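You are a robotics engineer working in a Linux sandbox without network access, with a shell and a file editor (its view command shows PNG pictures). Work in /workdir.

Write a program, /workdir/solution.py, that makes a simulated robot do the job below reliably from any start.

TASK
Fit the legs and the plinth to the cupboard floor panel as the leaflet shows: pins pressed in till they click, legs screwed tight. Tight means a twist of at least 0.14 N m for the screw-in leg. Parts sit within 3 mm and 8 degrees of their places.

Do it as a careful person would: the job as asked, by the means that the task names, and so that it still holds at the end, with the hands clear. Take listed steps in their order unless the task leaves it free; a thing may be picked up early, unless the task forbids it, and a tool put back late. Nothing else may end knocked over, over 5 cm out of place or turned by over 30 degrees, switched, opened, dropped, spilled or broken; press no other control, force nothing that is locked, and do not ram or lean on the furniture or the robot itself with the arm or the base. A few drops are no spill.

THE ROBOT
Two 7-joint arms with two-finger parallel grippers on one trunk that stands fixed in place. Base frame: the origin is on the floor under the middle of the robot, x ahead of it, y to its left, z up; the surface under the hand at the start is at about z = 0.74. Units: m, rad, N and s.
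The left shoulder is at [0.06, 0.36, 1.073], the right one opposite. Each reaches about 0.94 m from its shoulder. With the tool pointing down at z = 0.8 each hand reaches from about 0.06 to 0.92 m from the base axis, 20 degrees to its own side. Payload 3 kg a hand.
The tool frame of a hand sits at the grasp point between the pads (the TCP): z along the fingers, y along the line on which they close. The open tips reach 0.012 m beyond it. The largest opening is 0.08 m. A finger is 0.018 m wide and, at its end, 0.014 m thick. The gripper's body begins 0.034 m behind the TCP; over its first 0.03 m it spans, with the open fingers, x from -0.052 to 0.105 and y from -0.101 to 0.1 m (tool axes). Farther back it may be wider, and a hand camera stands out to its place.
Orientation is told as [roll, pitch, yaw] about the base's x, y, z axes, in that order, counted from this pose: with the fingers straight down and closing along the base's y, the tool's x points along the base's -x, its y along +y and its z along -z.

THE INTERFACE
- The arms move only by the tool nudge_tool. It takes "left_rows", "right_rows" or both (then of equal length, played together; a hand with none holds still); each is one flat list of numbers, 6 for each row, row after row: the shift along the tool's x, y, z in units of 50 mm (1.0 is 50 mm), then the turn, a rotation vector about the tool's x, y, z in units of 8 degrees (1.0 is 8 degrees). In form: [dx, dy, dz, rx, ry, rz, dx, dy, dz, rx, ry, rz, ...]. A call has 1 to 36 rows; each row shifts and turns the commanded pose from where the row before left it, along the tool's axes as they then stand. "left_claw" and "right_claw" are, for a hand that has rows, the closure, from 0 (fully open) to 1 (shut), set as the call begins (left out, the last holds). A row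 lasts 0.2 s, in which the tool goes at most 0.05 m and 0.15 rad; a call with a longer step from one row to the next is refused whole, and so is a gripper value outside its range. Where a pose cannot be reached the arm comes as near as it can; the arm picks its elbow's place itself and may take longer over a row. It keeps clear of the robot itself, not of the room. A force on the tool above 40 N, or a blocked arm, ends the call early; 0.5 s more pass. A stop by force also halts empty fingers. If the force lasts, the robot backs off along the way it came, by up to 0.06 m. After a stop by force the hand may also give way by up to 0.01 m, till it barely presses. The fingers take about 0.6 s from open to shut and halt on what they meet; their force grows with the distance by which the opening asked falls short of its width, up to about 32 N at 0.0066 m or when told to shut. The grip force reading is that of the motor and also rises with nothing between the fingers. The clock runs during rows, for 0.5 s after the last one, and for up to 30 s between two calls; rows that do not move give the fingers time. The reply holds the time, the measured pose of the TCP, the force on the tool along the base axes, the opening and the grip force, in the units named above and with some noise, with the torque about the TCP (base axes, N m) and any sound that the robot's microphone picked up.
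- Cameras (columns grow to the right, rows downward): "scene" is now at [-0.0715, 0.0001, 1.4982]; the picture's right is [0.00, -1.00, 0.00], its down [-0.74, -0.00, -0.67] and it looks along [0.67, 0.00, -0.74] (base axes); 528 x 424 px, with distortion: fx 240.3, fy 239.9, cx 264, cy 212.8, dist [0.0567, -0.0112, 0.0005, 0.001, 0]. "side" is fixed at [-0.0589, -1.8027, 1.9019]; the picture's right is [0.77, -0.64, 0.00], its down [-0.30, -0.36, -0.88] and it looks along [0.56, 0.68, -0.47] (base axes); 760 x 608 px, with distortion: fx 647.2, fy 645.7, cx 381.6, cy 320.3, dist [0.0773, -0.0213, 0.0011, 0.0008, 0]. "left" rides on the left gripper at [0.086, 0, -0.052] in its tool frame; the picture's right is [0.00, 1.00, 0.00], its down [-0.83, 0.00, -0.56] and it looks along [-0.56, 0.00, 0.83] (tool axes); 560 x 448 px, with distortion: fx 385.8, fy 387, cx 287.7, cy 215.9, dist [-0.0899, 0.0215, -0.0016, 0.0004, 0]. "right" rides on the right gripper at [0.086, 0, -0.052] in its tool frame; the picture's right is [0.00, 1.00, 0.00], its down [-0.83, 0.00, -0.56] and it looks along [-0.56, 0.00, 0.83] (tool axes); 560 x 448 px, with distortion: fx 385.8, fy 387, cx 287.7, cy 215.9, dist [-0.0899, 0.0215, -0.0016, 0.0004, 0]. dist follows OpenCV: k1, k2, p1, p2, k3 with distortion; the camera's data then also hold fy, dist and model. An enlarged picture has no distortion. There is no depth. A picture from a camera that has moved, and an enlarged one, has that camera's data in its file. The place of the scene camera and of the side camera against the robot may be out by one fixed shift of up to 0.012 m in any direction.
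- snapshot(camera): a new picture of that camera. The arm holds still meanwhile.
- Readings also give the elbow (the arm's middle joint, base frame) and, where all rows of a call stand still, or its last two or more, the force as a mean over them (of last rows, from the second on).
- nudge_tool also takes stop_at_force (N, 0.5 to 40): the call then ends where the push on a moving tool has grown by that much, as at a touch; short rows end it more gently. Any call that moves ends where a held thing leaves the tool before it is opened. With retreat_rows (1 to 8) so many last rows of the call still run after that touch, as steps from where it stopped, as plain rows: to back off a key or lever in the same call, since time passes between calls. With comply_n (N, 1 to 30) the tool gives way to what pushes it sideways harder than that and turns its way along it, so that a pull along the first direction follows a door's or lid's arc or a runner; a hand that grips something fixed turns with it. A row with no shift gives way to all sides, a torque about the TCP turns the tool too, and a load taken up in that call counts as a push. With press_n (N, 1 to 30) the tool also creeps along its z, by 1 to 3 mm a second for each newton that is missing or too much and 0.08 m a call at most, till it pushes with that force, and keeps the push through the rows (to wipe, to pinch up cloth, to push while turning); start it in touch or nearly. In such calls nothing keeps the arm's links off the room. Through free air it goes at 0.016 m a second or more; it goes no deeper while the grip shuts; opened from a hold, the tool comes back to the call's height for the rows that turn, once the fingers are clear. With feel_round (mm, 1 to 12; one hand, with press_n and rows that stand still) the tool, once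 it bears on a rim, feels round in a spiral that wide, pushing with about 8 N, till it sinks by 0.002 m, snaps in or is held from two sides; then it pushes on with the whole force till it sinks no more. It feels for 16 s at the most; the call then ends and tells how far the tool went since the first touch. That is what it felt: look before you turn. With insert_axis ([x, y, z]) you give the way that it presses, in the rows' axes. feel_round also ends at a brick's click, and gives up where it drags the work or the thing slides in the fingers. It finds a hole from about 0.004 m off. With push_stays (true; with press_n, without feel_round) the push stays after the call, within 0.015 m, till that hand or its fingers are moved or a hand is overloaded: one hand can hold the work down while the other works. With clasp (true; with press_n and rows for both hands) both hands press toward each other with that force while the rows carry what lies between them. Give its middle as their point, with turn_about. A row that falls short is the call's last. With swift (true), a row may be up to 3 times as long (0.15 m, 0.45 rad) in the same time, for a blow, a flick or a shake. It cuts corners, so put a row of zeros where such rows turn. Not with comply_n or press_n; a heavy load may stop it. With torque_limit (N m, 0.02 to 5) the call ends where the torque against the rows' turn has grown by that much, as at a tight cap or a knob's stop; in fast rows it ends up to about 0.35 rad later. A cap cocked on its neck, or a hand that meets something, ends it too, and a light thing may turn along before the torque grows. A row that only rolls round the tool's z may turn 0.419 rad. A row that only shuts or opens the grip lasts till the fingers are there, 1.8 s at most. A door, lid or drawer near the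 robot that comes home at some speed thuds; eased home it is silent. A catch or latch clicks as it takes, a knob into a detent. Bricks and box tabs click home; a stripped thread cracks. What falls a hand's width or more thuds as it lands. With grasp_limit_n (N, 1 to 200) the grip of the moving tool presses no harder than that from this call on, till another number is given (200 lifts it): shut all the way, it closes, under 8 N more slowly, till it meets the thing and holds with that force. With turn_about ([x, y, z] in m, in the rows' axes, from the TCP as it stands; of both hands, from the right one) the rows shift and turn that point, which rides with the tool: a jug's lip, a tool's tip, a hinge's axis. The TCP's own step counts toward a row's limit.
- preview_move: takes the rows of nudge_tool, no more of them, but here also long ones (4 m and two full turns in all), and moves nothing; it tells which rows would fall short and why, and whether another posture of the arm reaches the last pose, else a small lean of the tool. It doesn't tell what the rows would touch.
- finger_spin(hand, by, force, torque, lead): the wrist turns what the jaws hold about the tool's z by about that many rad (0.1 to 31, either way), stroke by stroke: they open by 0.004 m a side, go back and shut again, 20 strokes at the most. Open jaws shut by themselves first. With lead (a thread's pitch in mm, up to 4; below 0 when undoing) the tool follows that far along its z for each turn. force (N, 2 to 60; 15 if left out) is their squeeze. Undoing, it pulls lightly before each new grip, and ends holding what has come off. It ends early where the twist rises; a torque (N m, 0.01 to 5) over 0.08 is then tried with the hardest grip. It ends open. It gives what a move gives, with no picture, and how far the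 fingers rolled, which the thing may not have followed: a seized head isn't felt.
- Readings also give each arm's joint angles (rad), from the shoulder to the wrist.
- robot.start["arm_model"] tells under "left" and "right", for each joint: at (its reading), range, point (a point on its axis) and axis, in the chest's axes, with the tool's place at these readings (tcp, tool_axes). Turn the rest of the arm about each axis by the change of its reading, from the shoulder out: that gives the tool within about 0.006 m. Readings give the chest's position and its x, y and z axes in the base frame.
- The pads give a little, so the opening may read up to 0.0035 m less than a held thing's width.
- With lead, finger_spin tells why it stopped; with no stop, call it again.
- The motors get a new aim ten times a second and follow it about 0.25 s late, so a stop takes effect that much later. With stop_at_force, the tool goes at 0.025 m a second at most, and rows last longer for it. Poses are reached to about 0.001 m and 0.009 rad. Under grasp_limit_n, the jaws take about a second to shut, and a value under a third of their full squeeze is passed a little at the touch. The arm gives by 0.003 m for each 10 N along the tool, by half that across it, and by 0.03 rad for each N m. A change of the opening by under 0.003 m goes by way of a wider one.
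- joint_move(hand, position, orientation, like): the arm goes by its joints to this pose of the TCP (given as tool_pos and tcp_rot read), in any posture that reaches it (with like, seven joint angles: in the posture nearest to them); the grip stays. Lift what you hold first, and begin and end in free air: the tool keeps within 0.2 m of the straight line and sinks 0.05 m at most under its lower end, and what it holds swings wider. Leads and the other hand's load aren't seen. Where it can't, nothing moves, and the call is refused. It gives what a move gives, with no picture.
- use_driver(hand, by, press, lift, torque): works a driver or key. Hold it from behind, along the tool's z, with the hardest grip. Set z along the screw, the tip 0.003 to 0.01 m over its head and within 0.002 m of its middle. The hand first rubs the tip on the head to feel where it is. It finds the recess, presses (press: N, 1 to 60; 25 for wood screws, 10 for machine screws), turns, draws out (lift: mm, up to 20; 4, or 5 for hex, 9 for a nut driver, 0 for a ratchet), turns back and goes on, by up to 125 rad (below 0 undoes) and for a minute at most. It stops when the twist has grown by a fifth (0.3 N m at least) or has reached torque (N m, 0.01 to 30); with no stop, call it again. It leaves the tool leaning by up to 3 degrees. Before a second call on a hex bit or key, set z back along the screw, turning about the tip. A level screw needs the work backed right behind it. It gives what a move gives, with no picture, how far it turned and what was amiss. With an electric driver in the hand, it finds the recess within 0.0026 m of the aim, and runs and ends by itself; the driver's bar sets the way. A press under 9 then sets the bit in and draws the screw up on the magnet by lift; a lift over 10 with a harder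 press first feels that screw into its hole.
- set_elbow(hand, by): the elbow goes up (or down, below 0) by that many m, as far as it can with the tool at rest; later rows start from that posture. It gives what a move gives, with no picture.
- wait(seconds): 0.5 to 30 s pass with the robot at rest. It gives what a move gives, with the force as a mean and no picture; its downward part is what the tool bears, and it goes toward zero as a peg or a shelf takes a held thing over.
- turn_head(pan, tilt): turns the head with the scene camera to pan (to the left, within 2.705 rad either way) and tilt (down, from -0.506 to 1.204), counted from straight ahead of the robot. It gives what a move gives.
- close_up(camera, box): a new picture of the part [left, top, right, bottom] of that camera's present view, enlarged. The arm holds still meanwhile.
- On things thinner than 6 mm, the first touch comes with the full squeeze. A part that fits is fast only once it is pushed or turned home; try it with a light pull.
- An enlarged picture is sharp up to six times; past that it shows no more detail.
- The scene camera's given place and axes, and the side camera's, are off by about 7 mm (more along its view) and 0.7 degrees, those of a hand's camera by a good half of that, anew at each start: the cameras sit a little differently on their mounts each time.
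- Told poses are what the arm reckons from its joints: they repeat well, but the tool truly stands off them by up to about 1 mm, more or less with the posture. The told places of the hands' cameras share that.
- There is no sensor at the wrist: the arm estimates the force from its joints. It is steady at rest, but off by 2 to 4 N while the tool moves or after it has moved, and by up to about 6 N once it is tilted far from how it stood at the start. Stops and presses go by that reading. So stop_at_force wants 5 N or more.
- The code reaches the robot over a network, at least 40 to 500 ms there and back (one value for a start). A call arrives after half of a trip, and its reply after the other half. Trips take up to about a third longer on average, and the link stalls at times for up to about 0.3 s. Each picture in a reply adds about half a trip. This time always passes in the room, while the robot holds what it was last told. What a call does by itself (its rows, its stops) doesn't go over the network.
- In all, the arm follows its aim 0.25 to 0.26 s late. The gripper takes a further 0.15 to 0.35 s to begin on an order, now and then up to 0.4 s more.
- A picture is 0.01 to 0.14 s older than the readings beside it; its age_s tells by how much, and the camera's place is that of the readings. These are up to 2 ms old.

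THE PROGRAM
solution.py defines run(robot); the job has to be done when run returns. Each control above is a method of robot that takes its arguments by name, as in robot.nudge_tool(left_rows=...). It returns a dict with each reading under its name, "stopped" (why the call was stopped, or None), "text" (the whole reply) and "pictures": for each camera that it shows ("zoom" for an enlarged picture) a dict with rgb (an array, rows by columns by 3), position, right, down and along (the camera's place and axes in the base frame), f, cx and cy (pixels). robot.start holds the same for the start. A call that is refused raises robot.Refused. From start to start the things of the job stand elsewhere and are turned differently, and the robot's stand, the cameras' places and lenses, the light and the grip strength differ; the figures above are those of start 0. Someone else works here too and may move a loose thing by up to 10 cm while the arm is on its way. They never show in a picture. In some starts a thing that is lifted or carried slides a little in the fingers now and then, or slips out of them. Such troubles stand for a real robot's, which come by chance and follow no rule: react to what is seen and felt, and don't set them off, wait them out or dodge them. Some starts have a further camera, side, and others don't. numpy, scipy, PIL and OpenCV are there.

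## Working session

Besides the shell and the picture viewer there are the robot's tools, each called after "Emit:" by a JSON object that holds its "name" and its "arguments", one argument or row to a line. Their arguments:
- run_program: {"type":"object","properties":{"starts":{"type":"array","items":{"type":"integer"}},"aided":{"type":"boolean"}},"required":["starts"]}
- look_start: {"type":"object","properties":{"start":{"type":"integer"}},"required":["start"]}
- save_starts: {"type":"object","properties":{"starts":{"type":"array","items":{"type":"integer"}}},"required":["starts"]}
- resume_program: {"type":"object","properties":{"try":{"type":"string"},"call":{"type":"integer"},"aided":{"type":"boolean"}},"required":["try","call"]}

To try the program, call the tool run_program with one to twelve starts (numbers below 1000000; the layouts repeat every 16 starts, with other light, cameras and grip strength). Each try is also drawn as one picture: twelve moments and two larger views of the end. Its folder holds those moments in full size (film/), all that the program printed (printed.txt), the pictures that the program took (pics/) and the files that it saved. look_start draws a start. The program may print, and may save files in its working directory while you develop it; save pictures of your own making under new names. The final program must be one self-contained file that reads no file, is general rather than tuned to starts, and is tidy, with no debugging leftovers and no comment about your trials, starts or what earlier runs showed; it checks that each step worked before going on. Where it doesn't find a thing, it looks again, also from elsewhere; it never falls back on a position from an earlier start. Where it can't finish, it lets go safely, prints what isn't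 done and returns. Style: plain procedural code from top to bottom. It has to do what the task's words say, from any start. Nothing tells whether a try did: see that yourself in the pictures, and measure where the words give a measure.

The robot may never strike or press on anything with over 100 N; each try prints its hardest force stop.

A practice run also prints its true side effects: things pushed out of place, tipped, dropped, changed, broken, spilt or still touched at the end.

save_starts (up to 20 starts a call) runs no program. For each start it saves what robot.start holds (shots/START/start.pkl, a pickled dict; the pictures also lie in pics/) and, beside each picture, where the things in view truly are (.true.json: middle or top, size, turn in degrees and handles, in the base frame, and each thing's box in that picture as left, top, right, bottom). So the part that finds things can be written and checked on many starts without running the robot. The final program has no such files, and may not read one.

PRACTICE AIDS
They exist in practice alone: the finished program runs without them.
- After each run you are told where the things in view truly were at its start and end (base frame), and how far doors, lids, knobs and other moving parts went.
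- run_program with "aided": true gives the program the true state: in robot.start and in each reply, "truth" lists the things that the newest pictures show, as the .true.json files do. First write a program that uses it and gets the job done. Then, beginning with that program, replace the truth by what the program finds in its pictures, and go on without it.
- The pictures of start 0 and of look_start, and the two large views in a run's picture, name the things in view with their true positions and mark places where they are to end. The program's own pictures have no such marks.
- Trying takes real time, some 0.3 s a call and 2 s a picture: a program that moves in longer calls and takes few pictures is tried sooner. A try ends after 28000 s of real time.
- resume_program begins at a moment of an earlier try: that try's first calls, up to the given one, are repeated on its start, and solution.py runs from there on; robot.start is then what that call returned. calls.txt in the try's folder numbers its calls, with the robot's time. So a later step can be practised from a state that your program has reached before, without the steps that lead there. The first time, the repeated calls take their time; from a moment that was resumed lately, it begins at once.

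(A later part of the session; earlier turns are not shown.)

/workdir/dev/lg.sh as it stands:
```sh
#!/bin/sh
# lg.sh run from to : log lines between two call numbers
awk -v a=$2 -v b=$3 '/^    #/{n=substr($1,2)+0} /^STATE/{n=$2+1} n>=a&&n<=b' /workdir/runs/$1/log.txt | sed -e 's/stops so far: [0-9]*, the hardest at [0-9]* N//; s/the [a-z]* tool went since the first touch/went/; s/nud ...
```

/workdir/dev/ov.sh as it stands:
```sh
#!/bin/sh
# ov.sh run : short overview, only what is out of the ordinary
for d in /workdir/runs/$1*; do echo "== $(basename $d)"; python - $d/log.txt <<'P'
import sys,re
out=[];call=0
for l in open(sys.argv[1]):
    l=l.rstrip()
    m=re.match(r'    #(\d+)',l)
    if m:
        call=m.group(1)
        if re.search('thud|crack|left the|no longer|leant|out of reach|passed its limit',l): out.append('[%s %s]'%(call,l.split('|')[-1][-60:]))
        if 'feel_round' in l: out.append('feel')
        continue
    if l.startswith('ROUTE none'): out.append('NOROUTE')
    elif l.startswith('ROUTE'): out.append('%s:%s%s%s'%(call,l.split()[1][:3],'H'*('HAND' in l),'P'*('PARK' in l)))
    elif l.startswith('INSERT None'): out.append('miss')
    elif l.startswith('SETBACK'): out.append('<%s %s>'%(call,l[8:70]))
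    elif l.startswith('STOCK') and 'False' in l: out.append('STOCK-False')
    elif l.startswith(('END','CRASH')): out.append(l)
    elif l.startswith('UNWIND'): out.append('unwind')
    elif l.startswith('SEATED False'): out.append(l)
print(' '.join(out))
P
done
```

Emit:
{"name": "run_program", "arguments": {
  "starts": [56,59,62,63,64,65,66,67,68,69,70,71]
}}

```text
start 56: the program ran to its end; ended at 1541 s after 580 calls; force stops 0; side effects: none; picture: runs/029_start56/film.png
truly, at the start (base frame, m): leg socket middle [0.376, -0.042, 0.762], turned -10.0 degrees; leg socket middle [0.387, 0.097, 0.768], turned 64.0 degrees; leg socket middle [0.532, 0.235, 0.767], turned -93.0 degrees; leg socket middle [0.622, 0.117, 0.761], turned -77.0 degrees; grey ring clip middle [0.638, 0.235, 0.747], turned 21.0 degrees; grey ring clip middle [0.749, 0.219, 0.747], turned 176.0 degrees; short oak plinth middle [0.697, -0.07, 0.789], turned -90.0 degrees; orange locking pin middle [0.376, -0.154, 0.754], turned -81.0 degrees; orange locking pin middle [0.726, -0.29, 0.754], turned -32.0 degrees; orange locking pin middle [0.58, -0.23, 0.754], turned 170.0 degrees; orange locking pin middle [0.696, -0.438, 0.754], turned -65.0 degrees; screw-in leg middle [0.41, -0.288, 0.789], turned -90.0 degrees; screw-in leg middle [0.41, -0.375, 0.789], turned -90.0 degrees; screw-in leg middle [0.5, -0.288, 0.789], turned -90.0 degrees; screw-in leg middle [0.5, -0.375, 0.789], turned -90.0 degrees; peg carton middle [0.49, -0.5, 0.753], turned -95.0 degrees
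truly, at the end (base frame, m): leg socket middle [0.49, -0.175, 0.769], turned -92.0 degrees; leg socket middle [0.593, -0.175, 0.769], turned 90.0 degrees; leg socket middle [0.489, 0.035, 0.769], turned -89.0 degrees; leg socket middle [0.593, 0.035, 0.769], turned 90.0 degrees; grey ring clip middle [0.469, 0.035, 0.77], turned -90.0 degrees; grey ring clip middle [0.469, -0.175, 0.77], turned -91.0 degrees; short oak plinth middle [0.432, -0.069, 0.807], turned -90.0 degrees; orange locking pin middle [0.517, 0.035, 0.762], turned 169.0 degrees; orange locking pin middle [0.566, -0.175, 0.762], turned -11.0 degrees; orange locking pin middle [0.517, -0.175, 0.761], turned -161.0 degrees; orange locking pin middle [0.566, 0.035, 0.761], turned 179.0 degrees; screw-in leg middle [0.603, 0.035, 0.814], turned 170.0 degrees; screw-in leg middle [0.48, 0.035, 0.814], turned 118.0 degrees; screw-in leg middle [0.603, -0.175, 0.814], turned -79.0 degrees; screw-in leg middle [0.48, -0.175, 0.814], turned -81.0 degrees; repair wax middle [0.41, -0.5, 0.751], turned -82.0 degrees
Setback: a clip isn't where it was
Setback: a leg has slipped out of the right hand
Setback: a leg has slipped out of the right hand

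start 59: the program ran to its end; ended at 1367 s after 517 calls; force stops 0; side effects: none; picture: runs/029_start59/film.png
truly, at the start (base frame, m): leg socket middle [0.475, 0.436, 0.767], turned -86.0 degrees; leg socket middle [0.712, 0.195, 0.767], turned 169.0 degrees; leg socket middle [0.583, 0.434, 0.767], turned -93.0 degrees; leg socket middle [0.583, 0.349, 0.767], turned -84.0 degrees; grey ring clip middle [0.796, 0.439, 0.747], turned -169.0 degrees; grey ring clip middle [0.7, 0.32, 0.747], turned 126.0 degrees; short oak plinth middle [0.777, 0.23, 0.789], turned 89.0 degrees; orange locking pin middle [0.418, -0.008, 0.754], turned -162.0 degrees; orange locking pin middle [0.744, -0.119, 0.754], turned 75.0 degrees; orange locking pin middle [0.418, 0.059, 0.754], turned -143.0 degrees; orange locking pin middle [0.719, 0.013, 0.754], turned 86.0 degrees; screw-in leg middle [0.46, -0.088, 0.789], turned -90.0 degrees; screw-in leg middle [0.46, -0.175, 0.789], turned -90.0 degrees; screw-in leg middle [0.675, -0.194, 0.784], turned -135.0 degrees; screw-in leg middle [0.55, -0.175, 0.789], turned -90.0 degrees; repair wax middle [0.46, -0.3, 0.751], turned -82.0 degrees
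truly, at the end (base frame, m): leg socket middle [0.643, 0.025, 0.769], turned 90.0 degrees; leg socket middle [0.539, 0.025, 0.769], turned -92.0 degrees; leg socket middle [0.643, 0.235, 0.769], turned 90.0 degrees; leg socket middle [0.539, 0.235, 0.769], turned -91.0 degrees; grey ring clip middle [0.519, 0.025, 0.77], turned -90.0 degrees; grey ring clip middle [0.518, 0.235, 0.77], turned -90.0 degrees; short oak plinth middle [0.481, 0.13, 0.807], turned -90.0 degrees; orange locking pin middle [0.616, 0.025, 0.761], turned -103.0 degrees; orange locking pin middle [0.567, 0.025, 0.761], turned -118.0 degrees; orange locking pin middle [0.616, 0.235, 0.762], turned -143.0 degrees; screw-in leg middle [0.653, 0.235, 0.814], turned -48.0 degrees; screw-in leg middle [0.53, 0.025, 0.814], turned -47.0 degrees; screw-in leg middle [0.53, 0.235, 0.814], turned 59.0 degrees; screw-in leg middle [0.653, 0.025, 0.814], turned -77.0 degrees; spares box right front ear middle [0.484, -0.451, 0.741], turned to -0.0 degrees (shut 90.0, open 0.0); repair wax middle [0.46, -0.3, 0.751], turned -82.0 degrees
truly, parts that move: spares box right front ear turns from 90 (shut) to 0 (open) degrees: -0 at the start, -0 to -0 on the way, -0 at the end
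Setback: something has been moved

start 62: the program ran to its end; ended at 1418 s after 531 calls; force stops 0; side effects: none; picture: runs/029_start62/film.png
truly, at the start (base frame, m): leg socket middle [0.475, 0.336, 0.767], turned -86.0 degrees; leg socket middle [0.802, 0.35, 0.762], turned -89.0 degrees; leg socket middle [0.43, 0.048, 0.762], turned 93.0 degrees; leg socket middle [0.65, 0.23, 0.765], turned 68.0 degrees; grey ring clip middle [0.686, 0.333, 0.747], turned -101.0 degrees; grey ring clip middle [0.784, 0.258, 0.747], turned 42.0 degrees; short oak plinth middle [0.747, 0.03, 0.789], turned -90.0 degrees; orange locking pin middle [0.521, -0.134, 0.754], turned 176.0 degrees; orange locking pin middle [0.441, -0.06, 0.754], turned 117.0 degrees; orange locking pin middle [0.775, -0.215, 0.754], turned 156.0 degrees; orange locking pin middle [0.801, -0.051, 0.754], turned 171.0 degrees; screw-in leg middle [0.453, -0.141, 0.784], turned -111.0 degrees; screw-in leg middle [0.46, -0.275, 0.789], turned -90.0 degrees; screw-in leg middle [0.55, -0.188, 0.789], turned -90.0 degrees; screw-in leg middle [0.682, -0.31, 0.784], turned 2.0 degrees; peg carton middle [0.54, -0.4, 0.753], turned -95.0 degrees
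truly, at the end (base frame, m): leg socket middle [0.54, 0.135, 0.769], turned -91.0 degrees; leg socket middle [0.644, 0.135, 0.769], turned 89.0 degrees; leg socket middle [0.643, -0.075, 0.769], turned 89.0 degrees; leg socket middle [0.54, -0.075, 0.769], turned -92.0 degrees; grey ring clip middle [0.519, -0.075, 0.77], turned -90.0 degrees; grey ring clip middle [0.519, 0.136, 0.77], turned -90.0 degrees; short oak plinth middle [0.482, 0.03, 0.807], turned -90.0 degrees; orange locking pin middle [0.567, -0.075, 0.761], turned -147.0 degrees; orange locking pin middle [0.616, 0.135, 0.762], turned -26.0 degrees; orange locking pin middle [0.616, -0.075, 0.762], turned 174.0 degrees; orange locking pin middle [0.567, 0.135, 0.762], turned 163.0 degrees; screw-in leg middle [0.653, -0.075, 0.814], turned -77.0 degrees; screw-in leg middle [0.53, 0.135, 0.814], turned 89.0 degrees; screw-in leg middle [0.53, -0.075, 0.814], turned -160.0 degrees; screw-in leg middle [0.653, 0.135, 0.814], turned 11.0 degrees; repair wax middle [0.46, -0.4, 0.751], turned -82.0 degrees

start 63: the program ran to its end; ended at 1499 s after 583 calls; force stops 0; side effects: none; picture: runs/029_start63/film.png
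truly, at the start (base frame, m): leg socket middle [0.475, 0.286, 0.767], turned -86.0 degrees; leg socket middle [0.464, 0.16, 0.768], turned -51.0 degrees; leg socket middle [0.668, 0.307, 0.762], turned -20.0 degrees; leg socket middle [0.582, 0.199, 0.767], turned -84.0 degrees; grey ring clip middle [0.776, 0.267, 0.747], turned -179.0 degrees; grey ring clip middle [0.683, 0.197, 0.747], turned 45.0 degrees; short oak plinth middle [0.747, -0.02, 0.789], turned -90.0 degrees; orange locking pin middle [0.711, -0.112, 0.747], turned 101.0 degrees; orange locking pin middle [0.74, -0.301, 0.754], turned -53.0 degrees; screw-in leg middle [0.613, -0.192, 0.784], turned 63.0 degrees; screw-in leg middle [0.438, -0.052, 0.784], turned 33.0 degrees; screw-in leg middle [0.471, -0.377, 0.784], turned 2.0 degrees; screw-in leg middle [0.55, -0.325, 0.789], turned -90.0 degrees; oil bottle middle [0.62, -0.453, 0.753], turned -86.0 degrees; touch-up pen middle [0.695, -0.453, 0.748], turned -97.0 degrees; peg carton middle [0.54, -0.45, 0.753], turned -95.0 degrees
truly, at the end (base frame, m): leg socket middle [0.643, -0.125, 0.769], turned 90.0 degrees; leg socket middle [0.54, -0.125, 0.769], turned -89.0 degrees; leg socket middle [0.644, 0.085, 0.769], turned 91.0 degrees; leg socket middle [0.539, 0.085, 0.769], turned -89.0 degrees; grey ring clip middle [0.519, -0.126, 0.77], turned -89.0 degrees; grey ring clip middle [0.518, 0.084, 0.77], turned -89.0 degrees; short oak plinth middle [0.482, -0.021, 0.807], turned -90.0 degrees; orange locking pin middle [0.616, -0.125, 0.761], turned -133.0 degrees; orange locking pin middle [0.567, -0.125, 0.761], turned 140.0 degrees; screw-in leg middle [0.53, -0.125, 0.814], turned -160.0 degrees; screw-in leg middle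 [0.653, 0.085, 0.814], turned 72.0 degrees; screw-in leg middle [0.53, 0.085, 0.814], turned -173.0 degrees; screw-in leg middle [0.653, -0.125, 0.814], turned -113.0 degrees; repair wax middle [0.46, -0.45, 0.751], turned -82.0 degrees; peg carton middle [0.54, -0.45, 0.753], turned -95.0 degrees; spares box right front ear middle [0.484, -0.601, 0.741], turned to -0.0 degrees (shut 90.0, open 0.0)
truly, parts that move: spares box right front ear turns from 90 (shut) to 0 (open) degrees: -0 at the start, -0 to -0 on the way, -0 at the end

start 64: the program ran to its end; ended at 1784 s after 643 calls; force stops 0; side effects: none; picture: runs/029_start64/film.png
truly, at the start (base frame, m): leg socket middle [0.475, 0.336, 0.767], turned -86.0 degrees; leg socket middle [0.448, 0.205, 0.768], turned -38.0 degrees; leg socket middle [0.583, 0.334, 0.767], turned -93.0 degrees; leg socket middle [0.657, 0.234, 0.764], turned 33.0 degrees; grey ring clip middle [0.718, 0.361, 0.747], turned -75.0 degrees; grey ring clip middle [0.778, 0.248, 0.747], turned -137.0 degrees; short oak plinth middle [0.747, 0.03, 0.789], turned -90.0 degrees; orange locking pin middle [0.713, -0.109, 0.747], turned -94.0 degrees; orange locking pin middle [0.835, 0.063, 0.754], turned 147.0 degrees; orange locking pin middle [0.465, -0.33, 0.754], turned 150.0 degrees; orange locking pin middle [0.773, -0.15, 0.754], turned 134.0 degrees; screw-in leg middle [0.439, -0.046, 0.784], turned -172.0 degrees; screw-in leg middle [0.46, -0.275, 0.789], turned -90.0 degrees; screw-in leg middle [0.435, 0.079, 0.784], turned 5.0 degrees; screw-in leg middle [0.608, -0.288, 0.784], turned 81.0 degrees; peg carton middle [0.54, -0.4, 0.753], turned -95.0 degrees
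truly, at the end (base frame, m): leg socket middle [0.539, -0.075, 0.769], turned -92.0 degrees; leg socket middle [0.644, -0.075, 0.769], turned 91.0 degrees; leg socket middle [0.643, 0.135, 0.769], turned 88.0 degrees; leg socket middle [0.54, 0.135, 0.769], turned -90.0 degrees; grey ring clip middle [0.518, -0.075, 0.77], turned -90.0 degrees; grey ring clip middle [0.519, 0.135, 0.77], turned -90.0 degrees; short oak plinth middle [0.552, 0.269, 0.805], turned -180.0 degrees; orange locking pin middle [0.616, 0.135, 0.762], turned -7.0 degrees; orange locking pin middle [0.567, -0.075, 0.762], turned -110.0 degrees; orange locking pin middle [0.616, -0.075, 0.761], turned 122.0 degrees; screw-in leg middle [0.653, -0.075, 0.814], turned -144.0 degrees; screw-in leg middle [0.692, -0.226, 0.8], turned -172.0 degrees; screw-in leg middle [0.653, 0.135, 0.814], turned 42.0 degrees; screw-in leg middle [0.53, -0.075, 0.814], turned 95.0 degrees; repair wax middle [0.46, -0.4, 0.751], turned -82.0 degrees; peg carton middle [0.54, -0.4, 0.753], turned -95.0 degrees
Setback: a leg has slipped out of the right hand
Not done: 1 x leg
Not done: 1 x plinth

start 65: the program ran to its end; ended at 1359 s after 527 calls; force stops 0; side effects: none; picture: runs/029_start65/film.png
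truly, at the start (base frame, m): leg socket middle [0.524, 0.286, 0.767], turned -86.0 degrees; leg socket middle [0.479, 0.112, 0.765], turned -73.0 degrees; leg socket middle [0.832, 0.209, 0.762], turned 39.0 degrees; leg socket middle [0.594, 0.148, 0.769], turned -103.0 degrees; grey ring clip middle [0.855, 0.299, 0.747], turned -93.0 degrees; grey ring clip middle [0.73, 0.188, 0.747], turned -142.0 degrees; short oak plinth middle [0.797, -0.02, 0.789], turned -90.0 degrees; orange locking pin middle [0.707, -0.123, 0.759], turned -41.0 degrees; orange locking pin middle [0.837, -0.243, 0.754], turned -87.0 degrees; orange locking pin middle [0.695, -0.345, 0.754], turned -178.0 degrees; screw-in leg middle [0.459, -0.189, 0.784], turned -141.0 degrees; screw-in leg middle [0.812, -0.341, 0.784], turned 79.0 degrees; screw-in leg middle [0.681, -0.187, 0.784], turned 47.0 degrees; screw-in leg middle [0.6, -0.325, 0.789], turned -90.0 degrees; peg carton middle [0.59, -0.45, 0.753], turned -95.0 degrees; repair wax middle [0.51, -0.45, 0.751], turned -82.0 degrees
truly, at the end (base frame, m): leg socket middle [0.589, 0.085, 0.769], turned -90.0 degrees; leg socket middle [0.589, -0.125, 0.769], turned -92.0 degrees; leg socket middle [0.693, -0.125, 0.769], turned 90.0 degrees; leg socket middle [0.693, 0.085, 0.769], turned 92.0 degrees; grey ring clip middle [0.855, 0.299, 0.747], turned -93.0 degrees; grey ring clip middle [0.73, 0.188, 0.747], turned -142.0 degrees; short oak plinth middle [0.601, 0.24, 0.805], turned -180.0 degrees; orange locking pin middle [0.617, -0.125, 0.761], turned -73.0 degrees; orange locking pin middle [0.617, 0.085, 0.761], turned 90.0 degrees; orange locking pin middle [0.666, -0.125, 0.761], turned 52.0 degrees; screw-in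 leg middle [0.459, -0.189, 0.784], turned -141.0 degrees; screw-in leg middle [0.739, -0.359, 0.784], turned -160.0 degrees; screw-in leg middle [0.479, -0.023, 0.784], turned -40.0 degrees; screw-in leg middle [0.6, -0.325, 0.789], turned -90.0 degrees; repair wax middle [0.51, -0.45, 0.751], turned -82.0 degrees; peg carton middle [0.59, -0.45, 0.753], turned -95.0 degrees
Setback: a pin has slipped out of the right hand
Setback: a pin isn't where it was
Not done: 1 x pin
Not done: 2 x clip
Not done: 4 x leg
Not done: 1 x plinth

start 66: the program ran to its end; ended at 1441 s after 508 calls; force stops 0; side effects: none; picture: runs/029_start66/film.png
truly, at the start (base frame, m): leg socket middle [0.475, 0.336, 0.767], turned -86.0 degrees; leg socket middle [0.437, 0.131, 0.767], turned -76.0 degrees; leg socket middle [0.583, 0.334, 0.767], turned -93.0 degrees; leg socket middle [0.582, 0.249, 0.767], turned -84.0 degrees; grey ring clip middle [0.767, 0.367, 0.747], turned 165.0 degrees; grey ring clip middle [0.766, 0.27, 0.747], turned -73.0 degrees; short oak plinth middle [0.747, 0.03, 0.789], turned -90.0 degrees; orange locking pin middle [0.413, -0.124, 0.754], turned 171.0 degrees; orange locking pin middle [0.77, -0.276, 0.754], turned 70.0 degrees; orange locking pin middle [0.396, -0.377, 0.754], turned 61.0 degrees; orange locking pin middle [0.702, 0.031, 0.754], turned -176.0 degrees; screw-in leg middle [0.46, -0.188, 0.789], turned -90.0 degrees; screw-in leg middle [0.46, -0.275, 0.789], turned -90.0 degrees; screw-in leg middle [0.442, -0.053, 0.784], turned 83.0 degrees; screw-in leg middle [0.634, -0.299, 0.784], turned 167.0 degrees; repair wax middle [0.46, -0.4, 0.751], turned -82.0 degrees
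truly, at the end (base frame, m): leg socket middle [0.539, -0.075, 0.769], turned -91.0 degrees; leg socket middle [0.644, -0.075, 0.769], turned 90.0 degrees; leg socket middle [0.643, 0.135, 0.769], turned 89.0 degrees; leg socket middle [0.539, 0.135, 0.769], turned -90.0 degrees; grey ring clip middle [0.518, -0.075, 0.77], turned -90.0 degrees; grey ring clip middle [0.519, 0.135, 0.77], turned -89.0 degrees; short oak plinth middle [0.481, 0.031, 0.807], turned -90.0 degrees; orange locking pin middle [0.616, -0.075, 0.762], turned 87.0 degrees; orange locking pin middle [0.567, -0.075, 0.761], turned -142.0 degrees; orange locking pin middle [0.567, 0.135, 0.762], turned 6.0 degrees; screw-in leg middle [0.53, -0.075, 0.814], turned -80.0 degrees; screw-in leg middle [0.53, 0.135, 0.814], turned -73.0 degrees; screw-in leg middle [0.653, 0.134, 0.814], turned 122.0 degrees; screw-in leg middle [0.653, -0.076, 0.814], turned 177.0 degrees; repair wax middle [0.46, -0.4, 0.751], turned -82.0 degrees; peg carton middle [0.54, -0.4, 0.753], turned -95.0 degrees

start 67: the program ran to its end; ended at 1428 s after 563 calls; force stops 0; side effects: none; picture: runs/029_start67/film.png
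truly, at the start (base frame, m): leg socket middle [0.524, 0.286, 0.767], turned -86.0 degrees; leg socket middle [0.524, 0.197, 0.767], turned -95.0 degrees; leg socket middle [0.632, 0.285, 0.767], turned -93.0 degrees; leg socket middle [0.632, 0.199, 0.767], turned -84.0 degrees; grey ring clip middle [0.761, 0.229, 0.747], turned 131.0 degrees; grey ring clip middle [0.864, 0.205, 0.747], turned 180.0 degrees; short oak plinth middle [0.797, -0.02, 0.789], turned -90.0 degrees; orange locking pin middle [0.516, -0.32, 0.759], turned -9.0 degrees; orange locking pin middle [0.733, -0.196, 0.754], turned 71.0 degrees; orange locking pin middle [0.47, -0.1, 0.754], turned 24.0 degrees; screw-in leg middle [0.487, -0.159, 0.784], turned -171.0 degrees; screw-in leg middle [0.469, -0.038, 0.784], turned -107.0 degrees; screw-in leg middle [0.48, 0.065, 0.784], turned 50.0 degrees; screw-in leg middle [0.746, -0.341, 0.784], turned 99.0 degrees; peg carton middle [0.59, -0.45, 0.753], turned -95.0 degrees; repair wax middle [0.51, -0.45, 0.751], turned -82.0 degrees
truly, at the end (base frame, m): leg socket middle [0.693, 0.085, 0.769], turned 89.0 degrees; leg socket middle [0.59, -0.125, 0.769], turned -90.0 degrees; leg socket middle [0.693, -0.125, 0.769], turned 90.0 degrees; leg socket middle [0.589, 0.085, 0.769], turned -90.0 degrees; grey ring clip middle [0.569, 0.085, 0.77], turned -91.0 degrees; grey ring clip middle [0.569, -0.125, 0.77], turned -91.0 degrees; short oak plinth middle [0.532, -0.02, 0.807], turned -90.0 degrees; orange locking pin middle [0.666, -0.125, 0.761], turned -47.0 degrees; orange locking pin middle [0.666, 0.085, 0.761], turned -7.0 degrees; orange locking pin middle [0.617, -0.125, 0.761], turned 161.0 degrees; orange locking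 pin middle [0.617, 0.085, 0.761], turned 93.0 degrees; screw-in leg middle [0.58, -0.125, 0.814], turned -126.0 degrees; screw-in leg middle [0.703, 0.085, 0.814], turned -74.0 degrees; screw-in leg middle [0.58, 0.085, 0.814], turned 89.0 degrees; screw-in leg middle [0.703, -0.125, 0.814], turned 114.0 degrees; repair wax middle [0.51, -0.45, 0.751], turned -82.0 degrees

start 68: the program ran to its end; ended at 1589 s after 565 calls; force stops 0; side effects: none; picture: runs/029_start68/film.png
truly, at the start (base frame, m): leg socket middle [0.405, 0.201, 0.763], turned -162.0 degrees; leg socket middle [0.531, 0.108, 0.769], turned -47.0 degrees; leg socket middle [0.664, 0.158, 0.764], turned 65.0 degrees; leg socket middle [0.43, -0.048, 0.764], turned -142.0 degrees; grey ring clip middle [0.791, 0.16, 0.747], turned 57.0 degrees; grey ring clip middle [0.803, 0.28, 0.747], turned 104.0 degrees; short oak plinth middle [0.747, -0.07, 0.789], turned -90.0 degrees; orange locking pin middle [0.439, -0.435, 0.754], turned 107.0 degrees; orange locking pin middle [0.695, -0.244, 0.747], turned 175.0 degrees; orange locking pin middle [0.402, -0.265, 0.754], turned -9.0 degrees; orange locking pin middle [0.806, -0.009, 0.754], turned -172.0 degrees; screw-in leg middle [0.432, -0.181, 0.784], turned -56.0 degrees; screw-in leg middle [0.46, -0.375, 0.789], turned -90.0 degrees; screw-in leg middle [0.55, -0.288, 0.789], turned -90.0 degrees; screw-in leg middle [0.605, -0.37, 0.784], turned -51.0 degrees; peg carton middle [0.54, -0.5, 0.753], turned -95.0 degrees
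truly, at the end (base frame, m): leg socket middle [0.539, -0.175, 0.769], turned -89.0 degrees; leg socket middle [0.644, 0.035, 0.769], turned 90.0 degrees; leg socket middle [0.54, 0.035, 0.769], turned -90.0 degrees; leg socket middle [0.644, -0.175, 0.769], turned 90.0 degrees; grey ring clip middle [0.519, 0.035, 0.77], turned -91.0 degrees; grey ring clip middle [0.519, -0.175, 0.77], turned -91.0 degrees; short oak plinth middle [0.481, -0.07, 0.807], turned -90.0 degrees; orange locking pin middle [0.567, 0.035, 0.761], turned -162.0 degrees; orange locking pin middle [0.567, -0.175, 0.761], turned -56.0 degrees; orange locking pin middle [0.616, -0.175, 0.761], turned 48.0 degrees; orange locking pin middle [0.616, 0.035, 0.761], turned -91.0 degrees; screw-in leg middle [0.653, 0.035, 0.814], turned -112.0 degrees; screw-in leg middle [0.53, -0.175, 0.814], turned 37.0 degrees; screw-in leg middle [0.653, -0.175, 0.814], turned -78.0 degrees; screw-in leg middle [0.53, 0.035, 0.814], turned -41.0 degrees; repair wax middle [0.46, -0.5, 0.751], turned -82.0 degrees
Setback: a leg has slipped out of the right hand

start 69: the program ran to its end; ended at 1401 s after 535 calls; force stops 0; side effects: none; picture: runs/029_start69/film.png
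truly, at the start (base frame, m): leg socket middle [0.454, 0.366, 0.761], turned -8.0 degrees; leg socket middle [0.525, 0.247, 0.767], turned -95.0 degrees; leg socket middle [0.48, 0.144, 0.762], turned 49.0 degrees; leg socket middle [0.481, 0.04, 0.765], turned -47.0 degrees; grey ring clip middle [0.811, 0.36, 0.747], turned -80.0 degrees; grey ring clip middle [0.736, 0.256, 0.747], turned 17.0 degrees; short oak plinth middle [0.86, 0.051, 0.789], turned 100.0 degrees; orange locking pin middle [0.746, -0.272, 0.754], turned -120.0 degrees; orange locking pin middle [0.771, -0.075, 0.754], turned 132.0 degrees; orange locking pin middle [0.654, -0.162, 0.754], turned -146.0 degrees; orange locking pin middle [0.835, -0.175, 0.747], turned -81.0 degrees; screw-in leg middle [0.57, -0.123, 0.781], turned -151.0 degrees; screw-in leg middle [0.51, -0.275, 0.789], turned -90.0 degrees; screw-in leg middle [0.477, -0.079, 0.784], turned -97.0 degrees; screw-in leg middle [0.656, -0.286, 0.784], turned 52.0 degrees; repair wax middle [0.51, -0.4, 0.751], turned -82.0 degrees
truly, at the end (base frame, m): leg socket middle [0.589, 0.135, 0.769], turned -91.0 degrees; leg socket middle [0.693, 0.135, 0.769], turned 89.0 degrees; leg socket middle [0.589, -0.075, 0.769], turned -90.0 degrees; leg socket middle [0.693, -0.075, 0.769], turned 89.0 degrees; grey ring clip middle [0.568, 0.135, 0.77], turned -90.0 degrees; grey ring clip middle [0.568, -0.076, 0.77], turned -90.0 degrees; short oak plinth middle [0.531, 0.03, 0.807], turned -90.0 degrees; orange locking pin middle [0.666, -0.075, 0.761], turned -170.0 degrees; orange locking pin middle [0.617, -0.075, 0.761], turned -37.0 degrees; orange locking pin middle [0.617, 0.135, 0.761], turned -10.0 degrees;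 orange locking pin middle [0.666, 0.135, 0.762], turned -150.0 degrees; screw-in leg middle [0.703, 0.135, 0.814], turned -144.0 degrees; screw-in leg middle [0.703, -0.075, 0.814], turned -75.0 degrees; screw-in leg middle [0.58, 0.135, 0.814], turned -53.0 degrees; screw-in leg middle [0.58, -0.075, 0.814], turned 61.0 degrees; repair wax middle [0.51, -0.4, 0.751], turned -82.0 degrees
Setback: the left hand got no hold of a clip

start 70: the program ran to its end; ended at 1408 s after 541 calls; force stops 0; side effects: none; picture: runs/029_start70/film.png
truly, at the start (base frame, m): leg socket middle [0.474, 0.436, 0.767], turned -86.0 degrees; leg socket middle [0.43, 0.258, 0.761], turned 156.0 degrees; leg socket middle [0.58, 0.492, 0.762], turned -10.0 degrees; leg socket middle [0.638, 0.301, 0.769], turned 36.0 degrees; grey ring clip middle [0.698, 0.452, 0.747], turned -76.0 degrees; grey ring clip middle [0.784, 0.363, 0.747], turned -158.0 degrees; short oak plinth middle [0.747, 0.13, 0.789], turned -90.0 degrees; orange locking pin middle [0.611, -0.082, 0.754], turned -133.0 degrees; orange locking pin middle [0.744, -0.052, 0.754], turned 24.0 degrees; screw-in leg middle [0.545, -0.016, 0.776], turned 29.0 degrees; screw-in leg middle [0.609, -0.21, 0.784], turned 83.0 degrees; screw-in leg middle [0.736, -0.205, 0.784], turned 14.0 degrees; screw-in leg middle [0.417, 0.051, 0.784], turned 157.0 degrees; repair wax middle [0.46, -0.3, 0.751], turned -82.0 degrees; appliance switch leaflet middle [0.85, 0.636, 0.873], turned 180.0 degrees; peg carton middle [0.54, -0.3, 0.753], turned -95.0 degrees
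truly, at the end (base frame, m): leg socket middle [0.54, 0.235, 0.769], turned -90.0 degrees; leg socket middle [0.644, 0.025, 0.769], turned 90.0 degrees; leg socket middle [0.54, 0.025, 0.769], turned -89.0 degrees; leg socket middle [0.643, 0.235, 0.769], turned 89.0 degrees; grey ring clip middle [0.519, 0.025, 0.77], turned -91.0 degrees; grey ring clip middle [0.519, 0.235, 0.77], turned -92.0 degrees; short oak plinth middle [0.481, 0.131, 0.807], turned -90.0 degrees; orange locking pin middle [0.567, 0.025, 0.761], turned -173.0 degrees; orange locking pin middle [0.616, 0.025, 0.761], turned -83.0 degrees; screw-in leg middle [0.653, 0.025, 0.814], turned -166.0 degrees; screw-in leg middle [0.53, 0.235, 0.814], turned 124.0 degrees; screw-in leg middle [0.53, 0.025, 0.814], turned 25.0 degrees; screw-in leg middle [0.653, 0.235, 0.814], turned -165.0 degrees; spares box right front ear middle [0.484, -0.451, 0.741], turned to -0.0 degrees (shut 90.0, open 0.0); repair wax middle [0.46, -0.3, 0.751], turned -82.0 degrees; spares box right side middle [0.484, -0.553, 0.741], turned to 0.0 degrees (shut 90.0, open 0.0)
truly, parts that move: spares box right front ear turns from 90 (shut) to 0 (open) degrees: -0 at the start, -0 to -0 on the way, -0 at the end; spares box right side turns from 90 (shut) to 0 (open) degrees: 0 at the start, 0 to 0 on the way, 0 at the end

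start 71: the program ran to its end; ended at 1370 s after 559 calls; force stops 0; side effects: none; picture: runs/029_start71/film.png
truly, at the start (base frame, m): leg socket middle [0.646, 0.079, 0.769], turned 129.0 degrees; leg socket middle [0.424, 0.089, 0.761], turned 88.0 degrees; leg socket middle [0.578, 0.36, 0.761], turned 10.0 degrees; leg socket middle [0.582, 0.199, 0.767], turned -84.0 degrees; grey ring clip middle [0.696, 0.219, 0.747], turned -55.0 degrees; grey ring clip middle [0.803, 0.228, 0.747], turned -68.0 degrees; short oak plinth middle [0.747, -0.02, 0.789], turned -90.0 degrees; orange locking pin middle [0.589, -0.378, 0.754], turned -8.0 degrees; orange locking pin middle [0.478, -0.381, 0.754], turned 37.0 degrees; orange locking pin middle [0.644, -0.372, 0.754], turned 165.0 degrees; screw-in leg middle [0.46, -0.238, 0.789], turned -90.0 degrees; screw-in leg middle [0.46, -0.325, 0.789], turned -90.0 degrees; screw-in leg middle [0.55, -0.238, 0.789], turned -90.0 degrees; screw-in leg middle [0.395, -0.133, 0.784], turned 153.0 degrees; repair wax middle [0.46, -0.45, 0.751], turned -82.0 degrees; peg carton middle [0.54, -0.45, 0.753], turned -95.0 degrees
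truly, at the end (base frame, m): leg socket middle [0.643, 0.085, 0.769], turned 91.0 degrees; leg socket middle [0.644, -0.125, 0.769], turned 90.0 degrees; leg socket middle [0.54, -0.125, 0.769], turned -90.0 degrees; leg socket middle [0.54, 0.085, 0.769], turned -90.0 degrees; grey ring clip middle [0.519, -0.125, 0.77], turned -90.0 degrees; grey ring clip middle [0.518, 0.085, 0.77], turned -91.0 degrees; short oak plinth middle [0.482, -0.02, 0.807], turned -90.0 degrees; orange locking pin middle [0.567, -0.125, 0.761], turned -33.0 degrees; orange locking pin middle [0.616, -0.125, 0.762], turned -120.0 degrees; orange locking pin middle [0.567, 0.085, 0.762], turned 99.0 degrees; orange locking pin middle [0.616, 0.085, 0.761], turned 53.0 degrees; screw-in leg middle [0.653, 0.085, 0.814], turned -76.0 degrees; screw-in leg middle [0.53, -0.125, 0.814], turned -138.0 degrees; screw-in leg middle [0.653, -0.125, 0.814], turned -43.0 degrees; screw-in leg middle [0.53, 0.085, 0.814], turned -56.0 degrees; repair wax middle [0.46, -0.45, 0.751], turned -82.0 degrees
Setback: a plinth has slipped out of the right hand
```

```bash
cd /workdir; dev/ov.sh 029 | cut -c1-520
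```

```text
== 029_start56
unwind 55:soc 78:soc unwind 105:soc feel 130:soc unwind feel 158:pin 182:pin 205:pin feel 228:pinP 248:pin 272:cli <276 a clip isn't where it was> unwind 287:cli 310:cliP 331:cli 358:leg unwind 394:leg 427:leg 457:leg [467 ng left the tool; the commanded pose is now the measured one] <467 a leg has slipped out of the right hand> 475:legH <488 a leg has slipped out of the right hand> [491 ng left the tool; the commanded pose is now the measured one] 497:legH feel 545:pli END real 2016 cpu 168 calls 580
== 029_start59
unwind unwind 57:soc feel 83:soc unwind 110:soc feel 134:soc 158:pin 181:pin feel 206:pin unwind feel 231:pin unwind 258:pliP 280:cli 305:cli 328:leg unwind 359:leg <360 something has been moved> 369:leg 403:leg feel 432:legP 450:leg 480:pli END real 1777 cpu 155 calls 517
== 029_start62
52:soc 79:soc 101:soc unwind 127:soc 153:pin unwind feel 180:pin 203:legP 221:pin feel 244:pliP unwind 264:pin feel 290:cli unwind 316:pliP 339:cli 366:leg feel 401:leg 432:leg feel 469:leg feel 497:pli END real 1854 cpu 158 calls 531
== 029_start63
52:soc 79:soc 101:soc unwind feel 130:legP 152:soc 180:pin feel 204:pin feel 231:pin unwind 257:pliP 277:pinP 300:pinH unwind 343:cli 369:pliP 392:cli 419:leg 457:leg 484:leg 514:leg 545:pli END real 1920 cpu 159 calls 583
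== 029_start64
52:soc 78:soc feel 104:soc 128:soc 151:legP unwind [168 ng left the tool; the commanded pose is now the measured one] <168 a leg has slipped out of the right hand> 176:pin feel 202:pliP unwind 226:pin 250:pin unwind feel 279:pinP 297:pinH feel 337:cli 359:cli unwind 385:leg feel 413:leg unwind 446:leg NOROUTE unwind STOCK-False NOROUTE unwind STOCK-False NOROUTE unwind unwind unwind STOCK-False END real 2241 cpu 270 calls 643
== 029_start65
51:soc 77:soc feel 102:soc unwind unwind 129:legP 148:pinP 170:soc 197:pin feel 225:pin feel 250:legP 270:pin feel 295:pliP unwind 319:pin [332 ng left the tool; the commanded pose is now the measured one] <332 a pin has slipped out of the right hand> 342:pinP <346 a pin isn't where it was> NOROUTE unwind unwind STOCK-False NOROUTE unwind STOCK-False NOROUTE unwind STOCK-False END real 1790 cpu 367 calls 527
== 029_start66
52:soc 81:soc 105:soc 127:soc 153:pin 180:pin unwind 205:pinP 224:pin unwind feel 253:pliP 275:pin 296:cli 321:cli 351:leg unwind feel 383:leg feel 413:leg feel 439:leg 470:pli unwind END real 1895 cpu 156 calls 508
== 029_start67
52:soc 75:soc 101:soc 126:soc 150:pin feel 177:pin 198:pinP 220:pin feel 248:pliP unwind 269:pin feel 293:pliP 311:cli 335:cliP 354:pliP 378:cli unwind 407:leg unwind 443:leg 472:leg 497:leg 525:pli unwind END real 1929 cpu 177 calls 563
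== 029_start68
unwind 55:soc 79:soc 103:soc 130:soc feel 157:pin feel 183:legP 203:pin feel 229:pliP 249:pin 277:pinH unwind feel 325:cli 354:cli 384:leg unwind 418:leg [429 ng left the tool; the commanded pose is now the measured one] <429 a leg has slipped out of the right hand> 437:leg 471:leg 501:leg 532:pli unwind END real 2021 cpu 169 calls 565
== 029_start69
52:soc 76:soc feel 100:soc 128:legP 150:soc 175:pin unwind feel 201:pin feel 225:pin feel 252:pinP 270:pinH unwind unwind feel 317:cli <325 the left hand got no hold of a clip> 333:cli 361:cli 387:leg feel 413:leg 443:leg 470:leg feel 497:pli unwind END real 1926 cpu 160 calls 535
== 029_start70
unwind 55:soc 80:soc 104:soc unwind feel 137:legHP unwind unwind 176:soc 199:pin 226:pliP 245:pin 267:pin unwind 294:pin unwind feel 321:cli 346:pliP 370:cli 393:leg 416:leg unwind 443:leg 470:leg 506:pli unwind END real 1844 cpu 154 calls 541
== 029_start71
52:soc 75:soc unwind feel 105:soc feel 130:soc 156:pin 179:pin feel 203:legP 225:pin feel 253:pliP 273:pin unwind feel 301:cli 326:pliP unwind 349:cli 375:leg miss feel 416:leg 442:leg 474:leg 507:pli [516 ng left the tool; the commanded pose is now the measured one] <516 a plinth has slipped out of the right hand> 525:pli END real 1892 cpu 163 calls 559
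```

```bash
cd /workdir; dev/lg.sh 029_start64 150 178 230; echo ......; grep -n "STOCK\|ROUTE none\|FORGET" runs/029_start64/log.txt | cut -c1-420; ls runs/029_start64 runs/029_start64/film
```

```text
#151 359s l rows=4 (63.4,-104.0,133.1 t0.7 y-179.9) F [-2. 0.5 0.1] o45.2 
 refit socket grade 0.86 (61.5,-105.2,0.9 t0.3 y-179.8) moved [ 0. 0.2 0.2 -0. -0.3 0.2]
SEATED True socket [ 0. 0.2 0.2 -0. -0.3 0.2]
STATE 152
ROUTE leg (-131.6,-304.7,9.0 t0.2 y22.2) right c4.1 tool (-131.6,-304.7,71.0 t0.0 y-120.0) mis0 w54 PARK -> (140.0,-340.0,4.3 t0.0 y-30.0) real 719 cpu 109
#153 378s l rows=18 (-239.5,390.6,291.7 t0.3 y179.9) F [-0.6 -1.3 0.7] o45.2 
UNWIND right [-0.7 -0.9 0.5 2.8 0.4 1.2 -0.6]
#154 379s r rows=4 (-242.5,-451.4,340.3 t0.2 y-179.9) F [ 1. -1.2 -0.6] o80.0 
#155 382s r joint_ position=[0.58, -0.25, 1.12] orientation=[0, 0, 0] like=[0.11392999393214763, -0.08134882697796647, 0.09191727688564513, 2.0363117518428537, 0.0080436917849936, 1.1863606028409441, 0.20229427543042383] (-11.7,-2
#156 386s r rows=12 claw=0.23 (-131.3,-303.8,186.2 t0.2 y-120.0) F [ 1.8 -0.5 0.8] o62.0 
 refit leg grade 0.76 (-132.1,-304.8,9.6 t0.1 y-1.3) moved [-0.6 -0.1 0.6 0. -0.1 -1.3]
#158 391s r rows=6 saf=12 (-132.0,-304.6,116.0 t0.2 y-121.5) F [-0.2 -3.8 -0.1] o62.0 
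 refit leg grade 0.74 (-132.1,-304.9,9.7 t0.2 y0.6) moved [ 0. -0.2 0.2 0.1 -0. 1.9]
#160 392s r rows=2 (-131.9,-305.7,116.1 t0.2 y-119.6) F [-1.1 -4.4 1. ] o62.0 
#161 393s r rows=2 (-132.0,-305.2,116.6 t0.2 y-119.1) F [-0.2 -4.4 1.3] o62.0 
#162 395s r rows=4 saf=9 (-132.1,-305.0,80.2 t0.2 y-119.1) F [-0.6 -2.4 2.4] o62.0 
#163 396s r rows=2 saf=9 (-132.1,-305.1,72.3 t0.3 y-119.1) F [ 0. -0.7 1.3] o62.0 
#164 398s r rows=1 claw=1.0 (-132.2,-305.0,72.0 t0.4 y-119.5) F [-0.8 -0.4 1.4] o54.8 
#165 400s r rows=5 saf=16 (-132.4,-304.9,104.2 t0.4 y-119.5) F [ 1.2 1.6 -1.3] o54.8 
#166 402s r rows=4 (-132.7,-305.1,133.7 t0.4 y-119.5) F [ 0.5 -0.2 -1.3] o54.8 
 refit leg grade 0.76 (-132.8,-305.7,71.2 t0.3 y0.6) moved [ 0.8 0.6 0.4 0.2 0.3 -0. ]
 refit leg grade 0.76 (-133.0,-306.1,71.3 t0.4 y0.6) moved [ 1.1 0.8 0.3 0.3 0.4 -0. ]
 grip [ 1.4 0.5 62.7] axis [ -1. 0.3 -100. ]
#168 405s r rows=16 (132.9,-338.1,183.0 t0.6 y-149.0) F [-0.6 0. -0.4] o0.0 heard: thud | stopped in row 12 (right hand): the held thing left the tool; the commanded pose is now the measured one 
SETBACK a leg has slipped out of the right hand
#169 406s r wait seconds=0.5 (132.5,-338.1,183.4 t0.5 y-149.0) F [-0.2 0. 1.5] o0.0 
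#170 408s r wait seconds=0.5 (132.5,-338.1,183.5 t0.5 y-149.0) F [0. 0.3 1.5] o0.0 
FORGET leg (131.3,-338.0,120.8 t0.2 y-28.9)
#171 409s r rows=6 (132.5,-339.0,228.3 t0.5 y-149.0) F [ 0.6 -0.2 -0.5] o0.0 
#172 416s r rows=26 claw=0.0 (178.0,-325.5,228.0 t11.7 y15.0) F [-1.2 -1.1 1.1] o80.0 
#174 424s r rows=35 claw=0.0 (89.2,-314.6,228.4 t12.1 y150.2) F [ 1.5 -0.3 -1. ] o80.0 
#176 430s r rows=22 claw=0.0 (132.2,-387.2,228.1 t12.2 y-90.2) F [ 1.5 -2. 0.2] o80.0 
STOCK True le(100.9,-255.5,63.0 t0.3 y171.3)0.78
STATE 177
ROUTE pin (-126.1,-360.4,-1.2 t2.2 y-19.2) right c2.0 tool (-126.1,-360.4,14.8 t0.0 y-110.0) mis0 w13 -> (-24.5,-105.0,4.7 t0.0 y100.0) real 788 cpu 120
#178 443s r rows=11 claw=0.74 (-126.7,-360.6,129.6 t0.3 y-109.9) F [ 1.1 -0.8 -0.6] o21.5 
 refit pin grade 0.93 (-126.1,-360.3,-1.2 t0.0 y0.0) moved [-0. 0.1 0. 0. -0. 0. ]
......
31:STOCK True pl(154.7,-0.3,-17.8 t0.3 y0.0)0.91 le(-131.6,-304.7,9.0 t0.2 y22.2)0.79 le(-152.1,-75.9,4.3 t0.3 y-17.2)0.76 le(17.2,-318.7,4.3 t1.2 y61.0)0.73 le(-156.8,49.1,4.2 t0.5 y-97.8)0.63 so(-149.1,166.7,-0.2 t2.6 y52.1)0.90 so(-18.4,305.0,-1.5 t0.2 y-2.9)0.89 so(70.0,197.0,-5.6 t6.3 y123.3)0.85 so(-126.4,305.1,-1.8 t0.3 y4.1)0.84 cl(194.5,210.1,-17.3 t0.1 y-46.7)0.94 cl(138.0,334.2,-17.3 t0.6 y15.3)0.88 pi(181
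197:FORGET leg (131.3,-338.0,120.8 t0.2 y-28.9)
202:STOCK True le(100.9,-255.5,63.0 t0.3 y171.3)0.78
634:ROUTE none [('leg', '(100.9,-255.5,63.0 t0.3 y171.3)')]
668:STOCK False le(100.5,-255.5,63.9 t0.2 y138.6)0.82
670:ROUTE none [('leg', '(100.5,-255.5,63.9 t0.2 y138.6)')]
703:STOCK False le(100.9,-255.6,64.1 t0.4 y-25.5)0.81
705:ROUTE none [('leg', '(100.9,-255.6,64.1 t0.4 y-25.5)')]
744:STOCK False le(100.9,-255.6,63.9 t0.3 y179.5)0.77
runs/029_start64:
calls.txt
dbg
film
film.png
log.txt
pics
printed.txt
solution.py

runs/029_start64/film:
00_0s.png
01_53s.png
02_89s.png
03_145s.png
04_251s.png
05_377s.png
06_590s.png
07_816s.png
08_1156s.png
09_1372s.png
10_1604s.png
11_1784s.png
```

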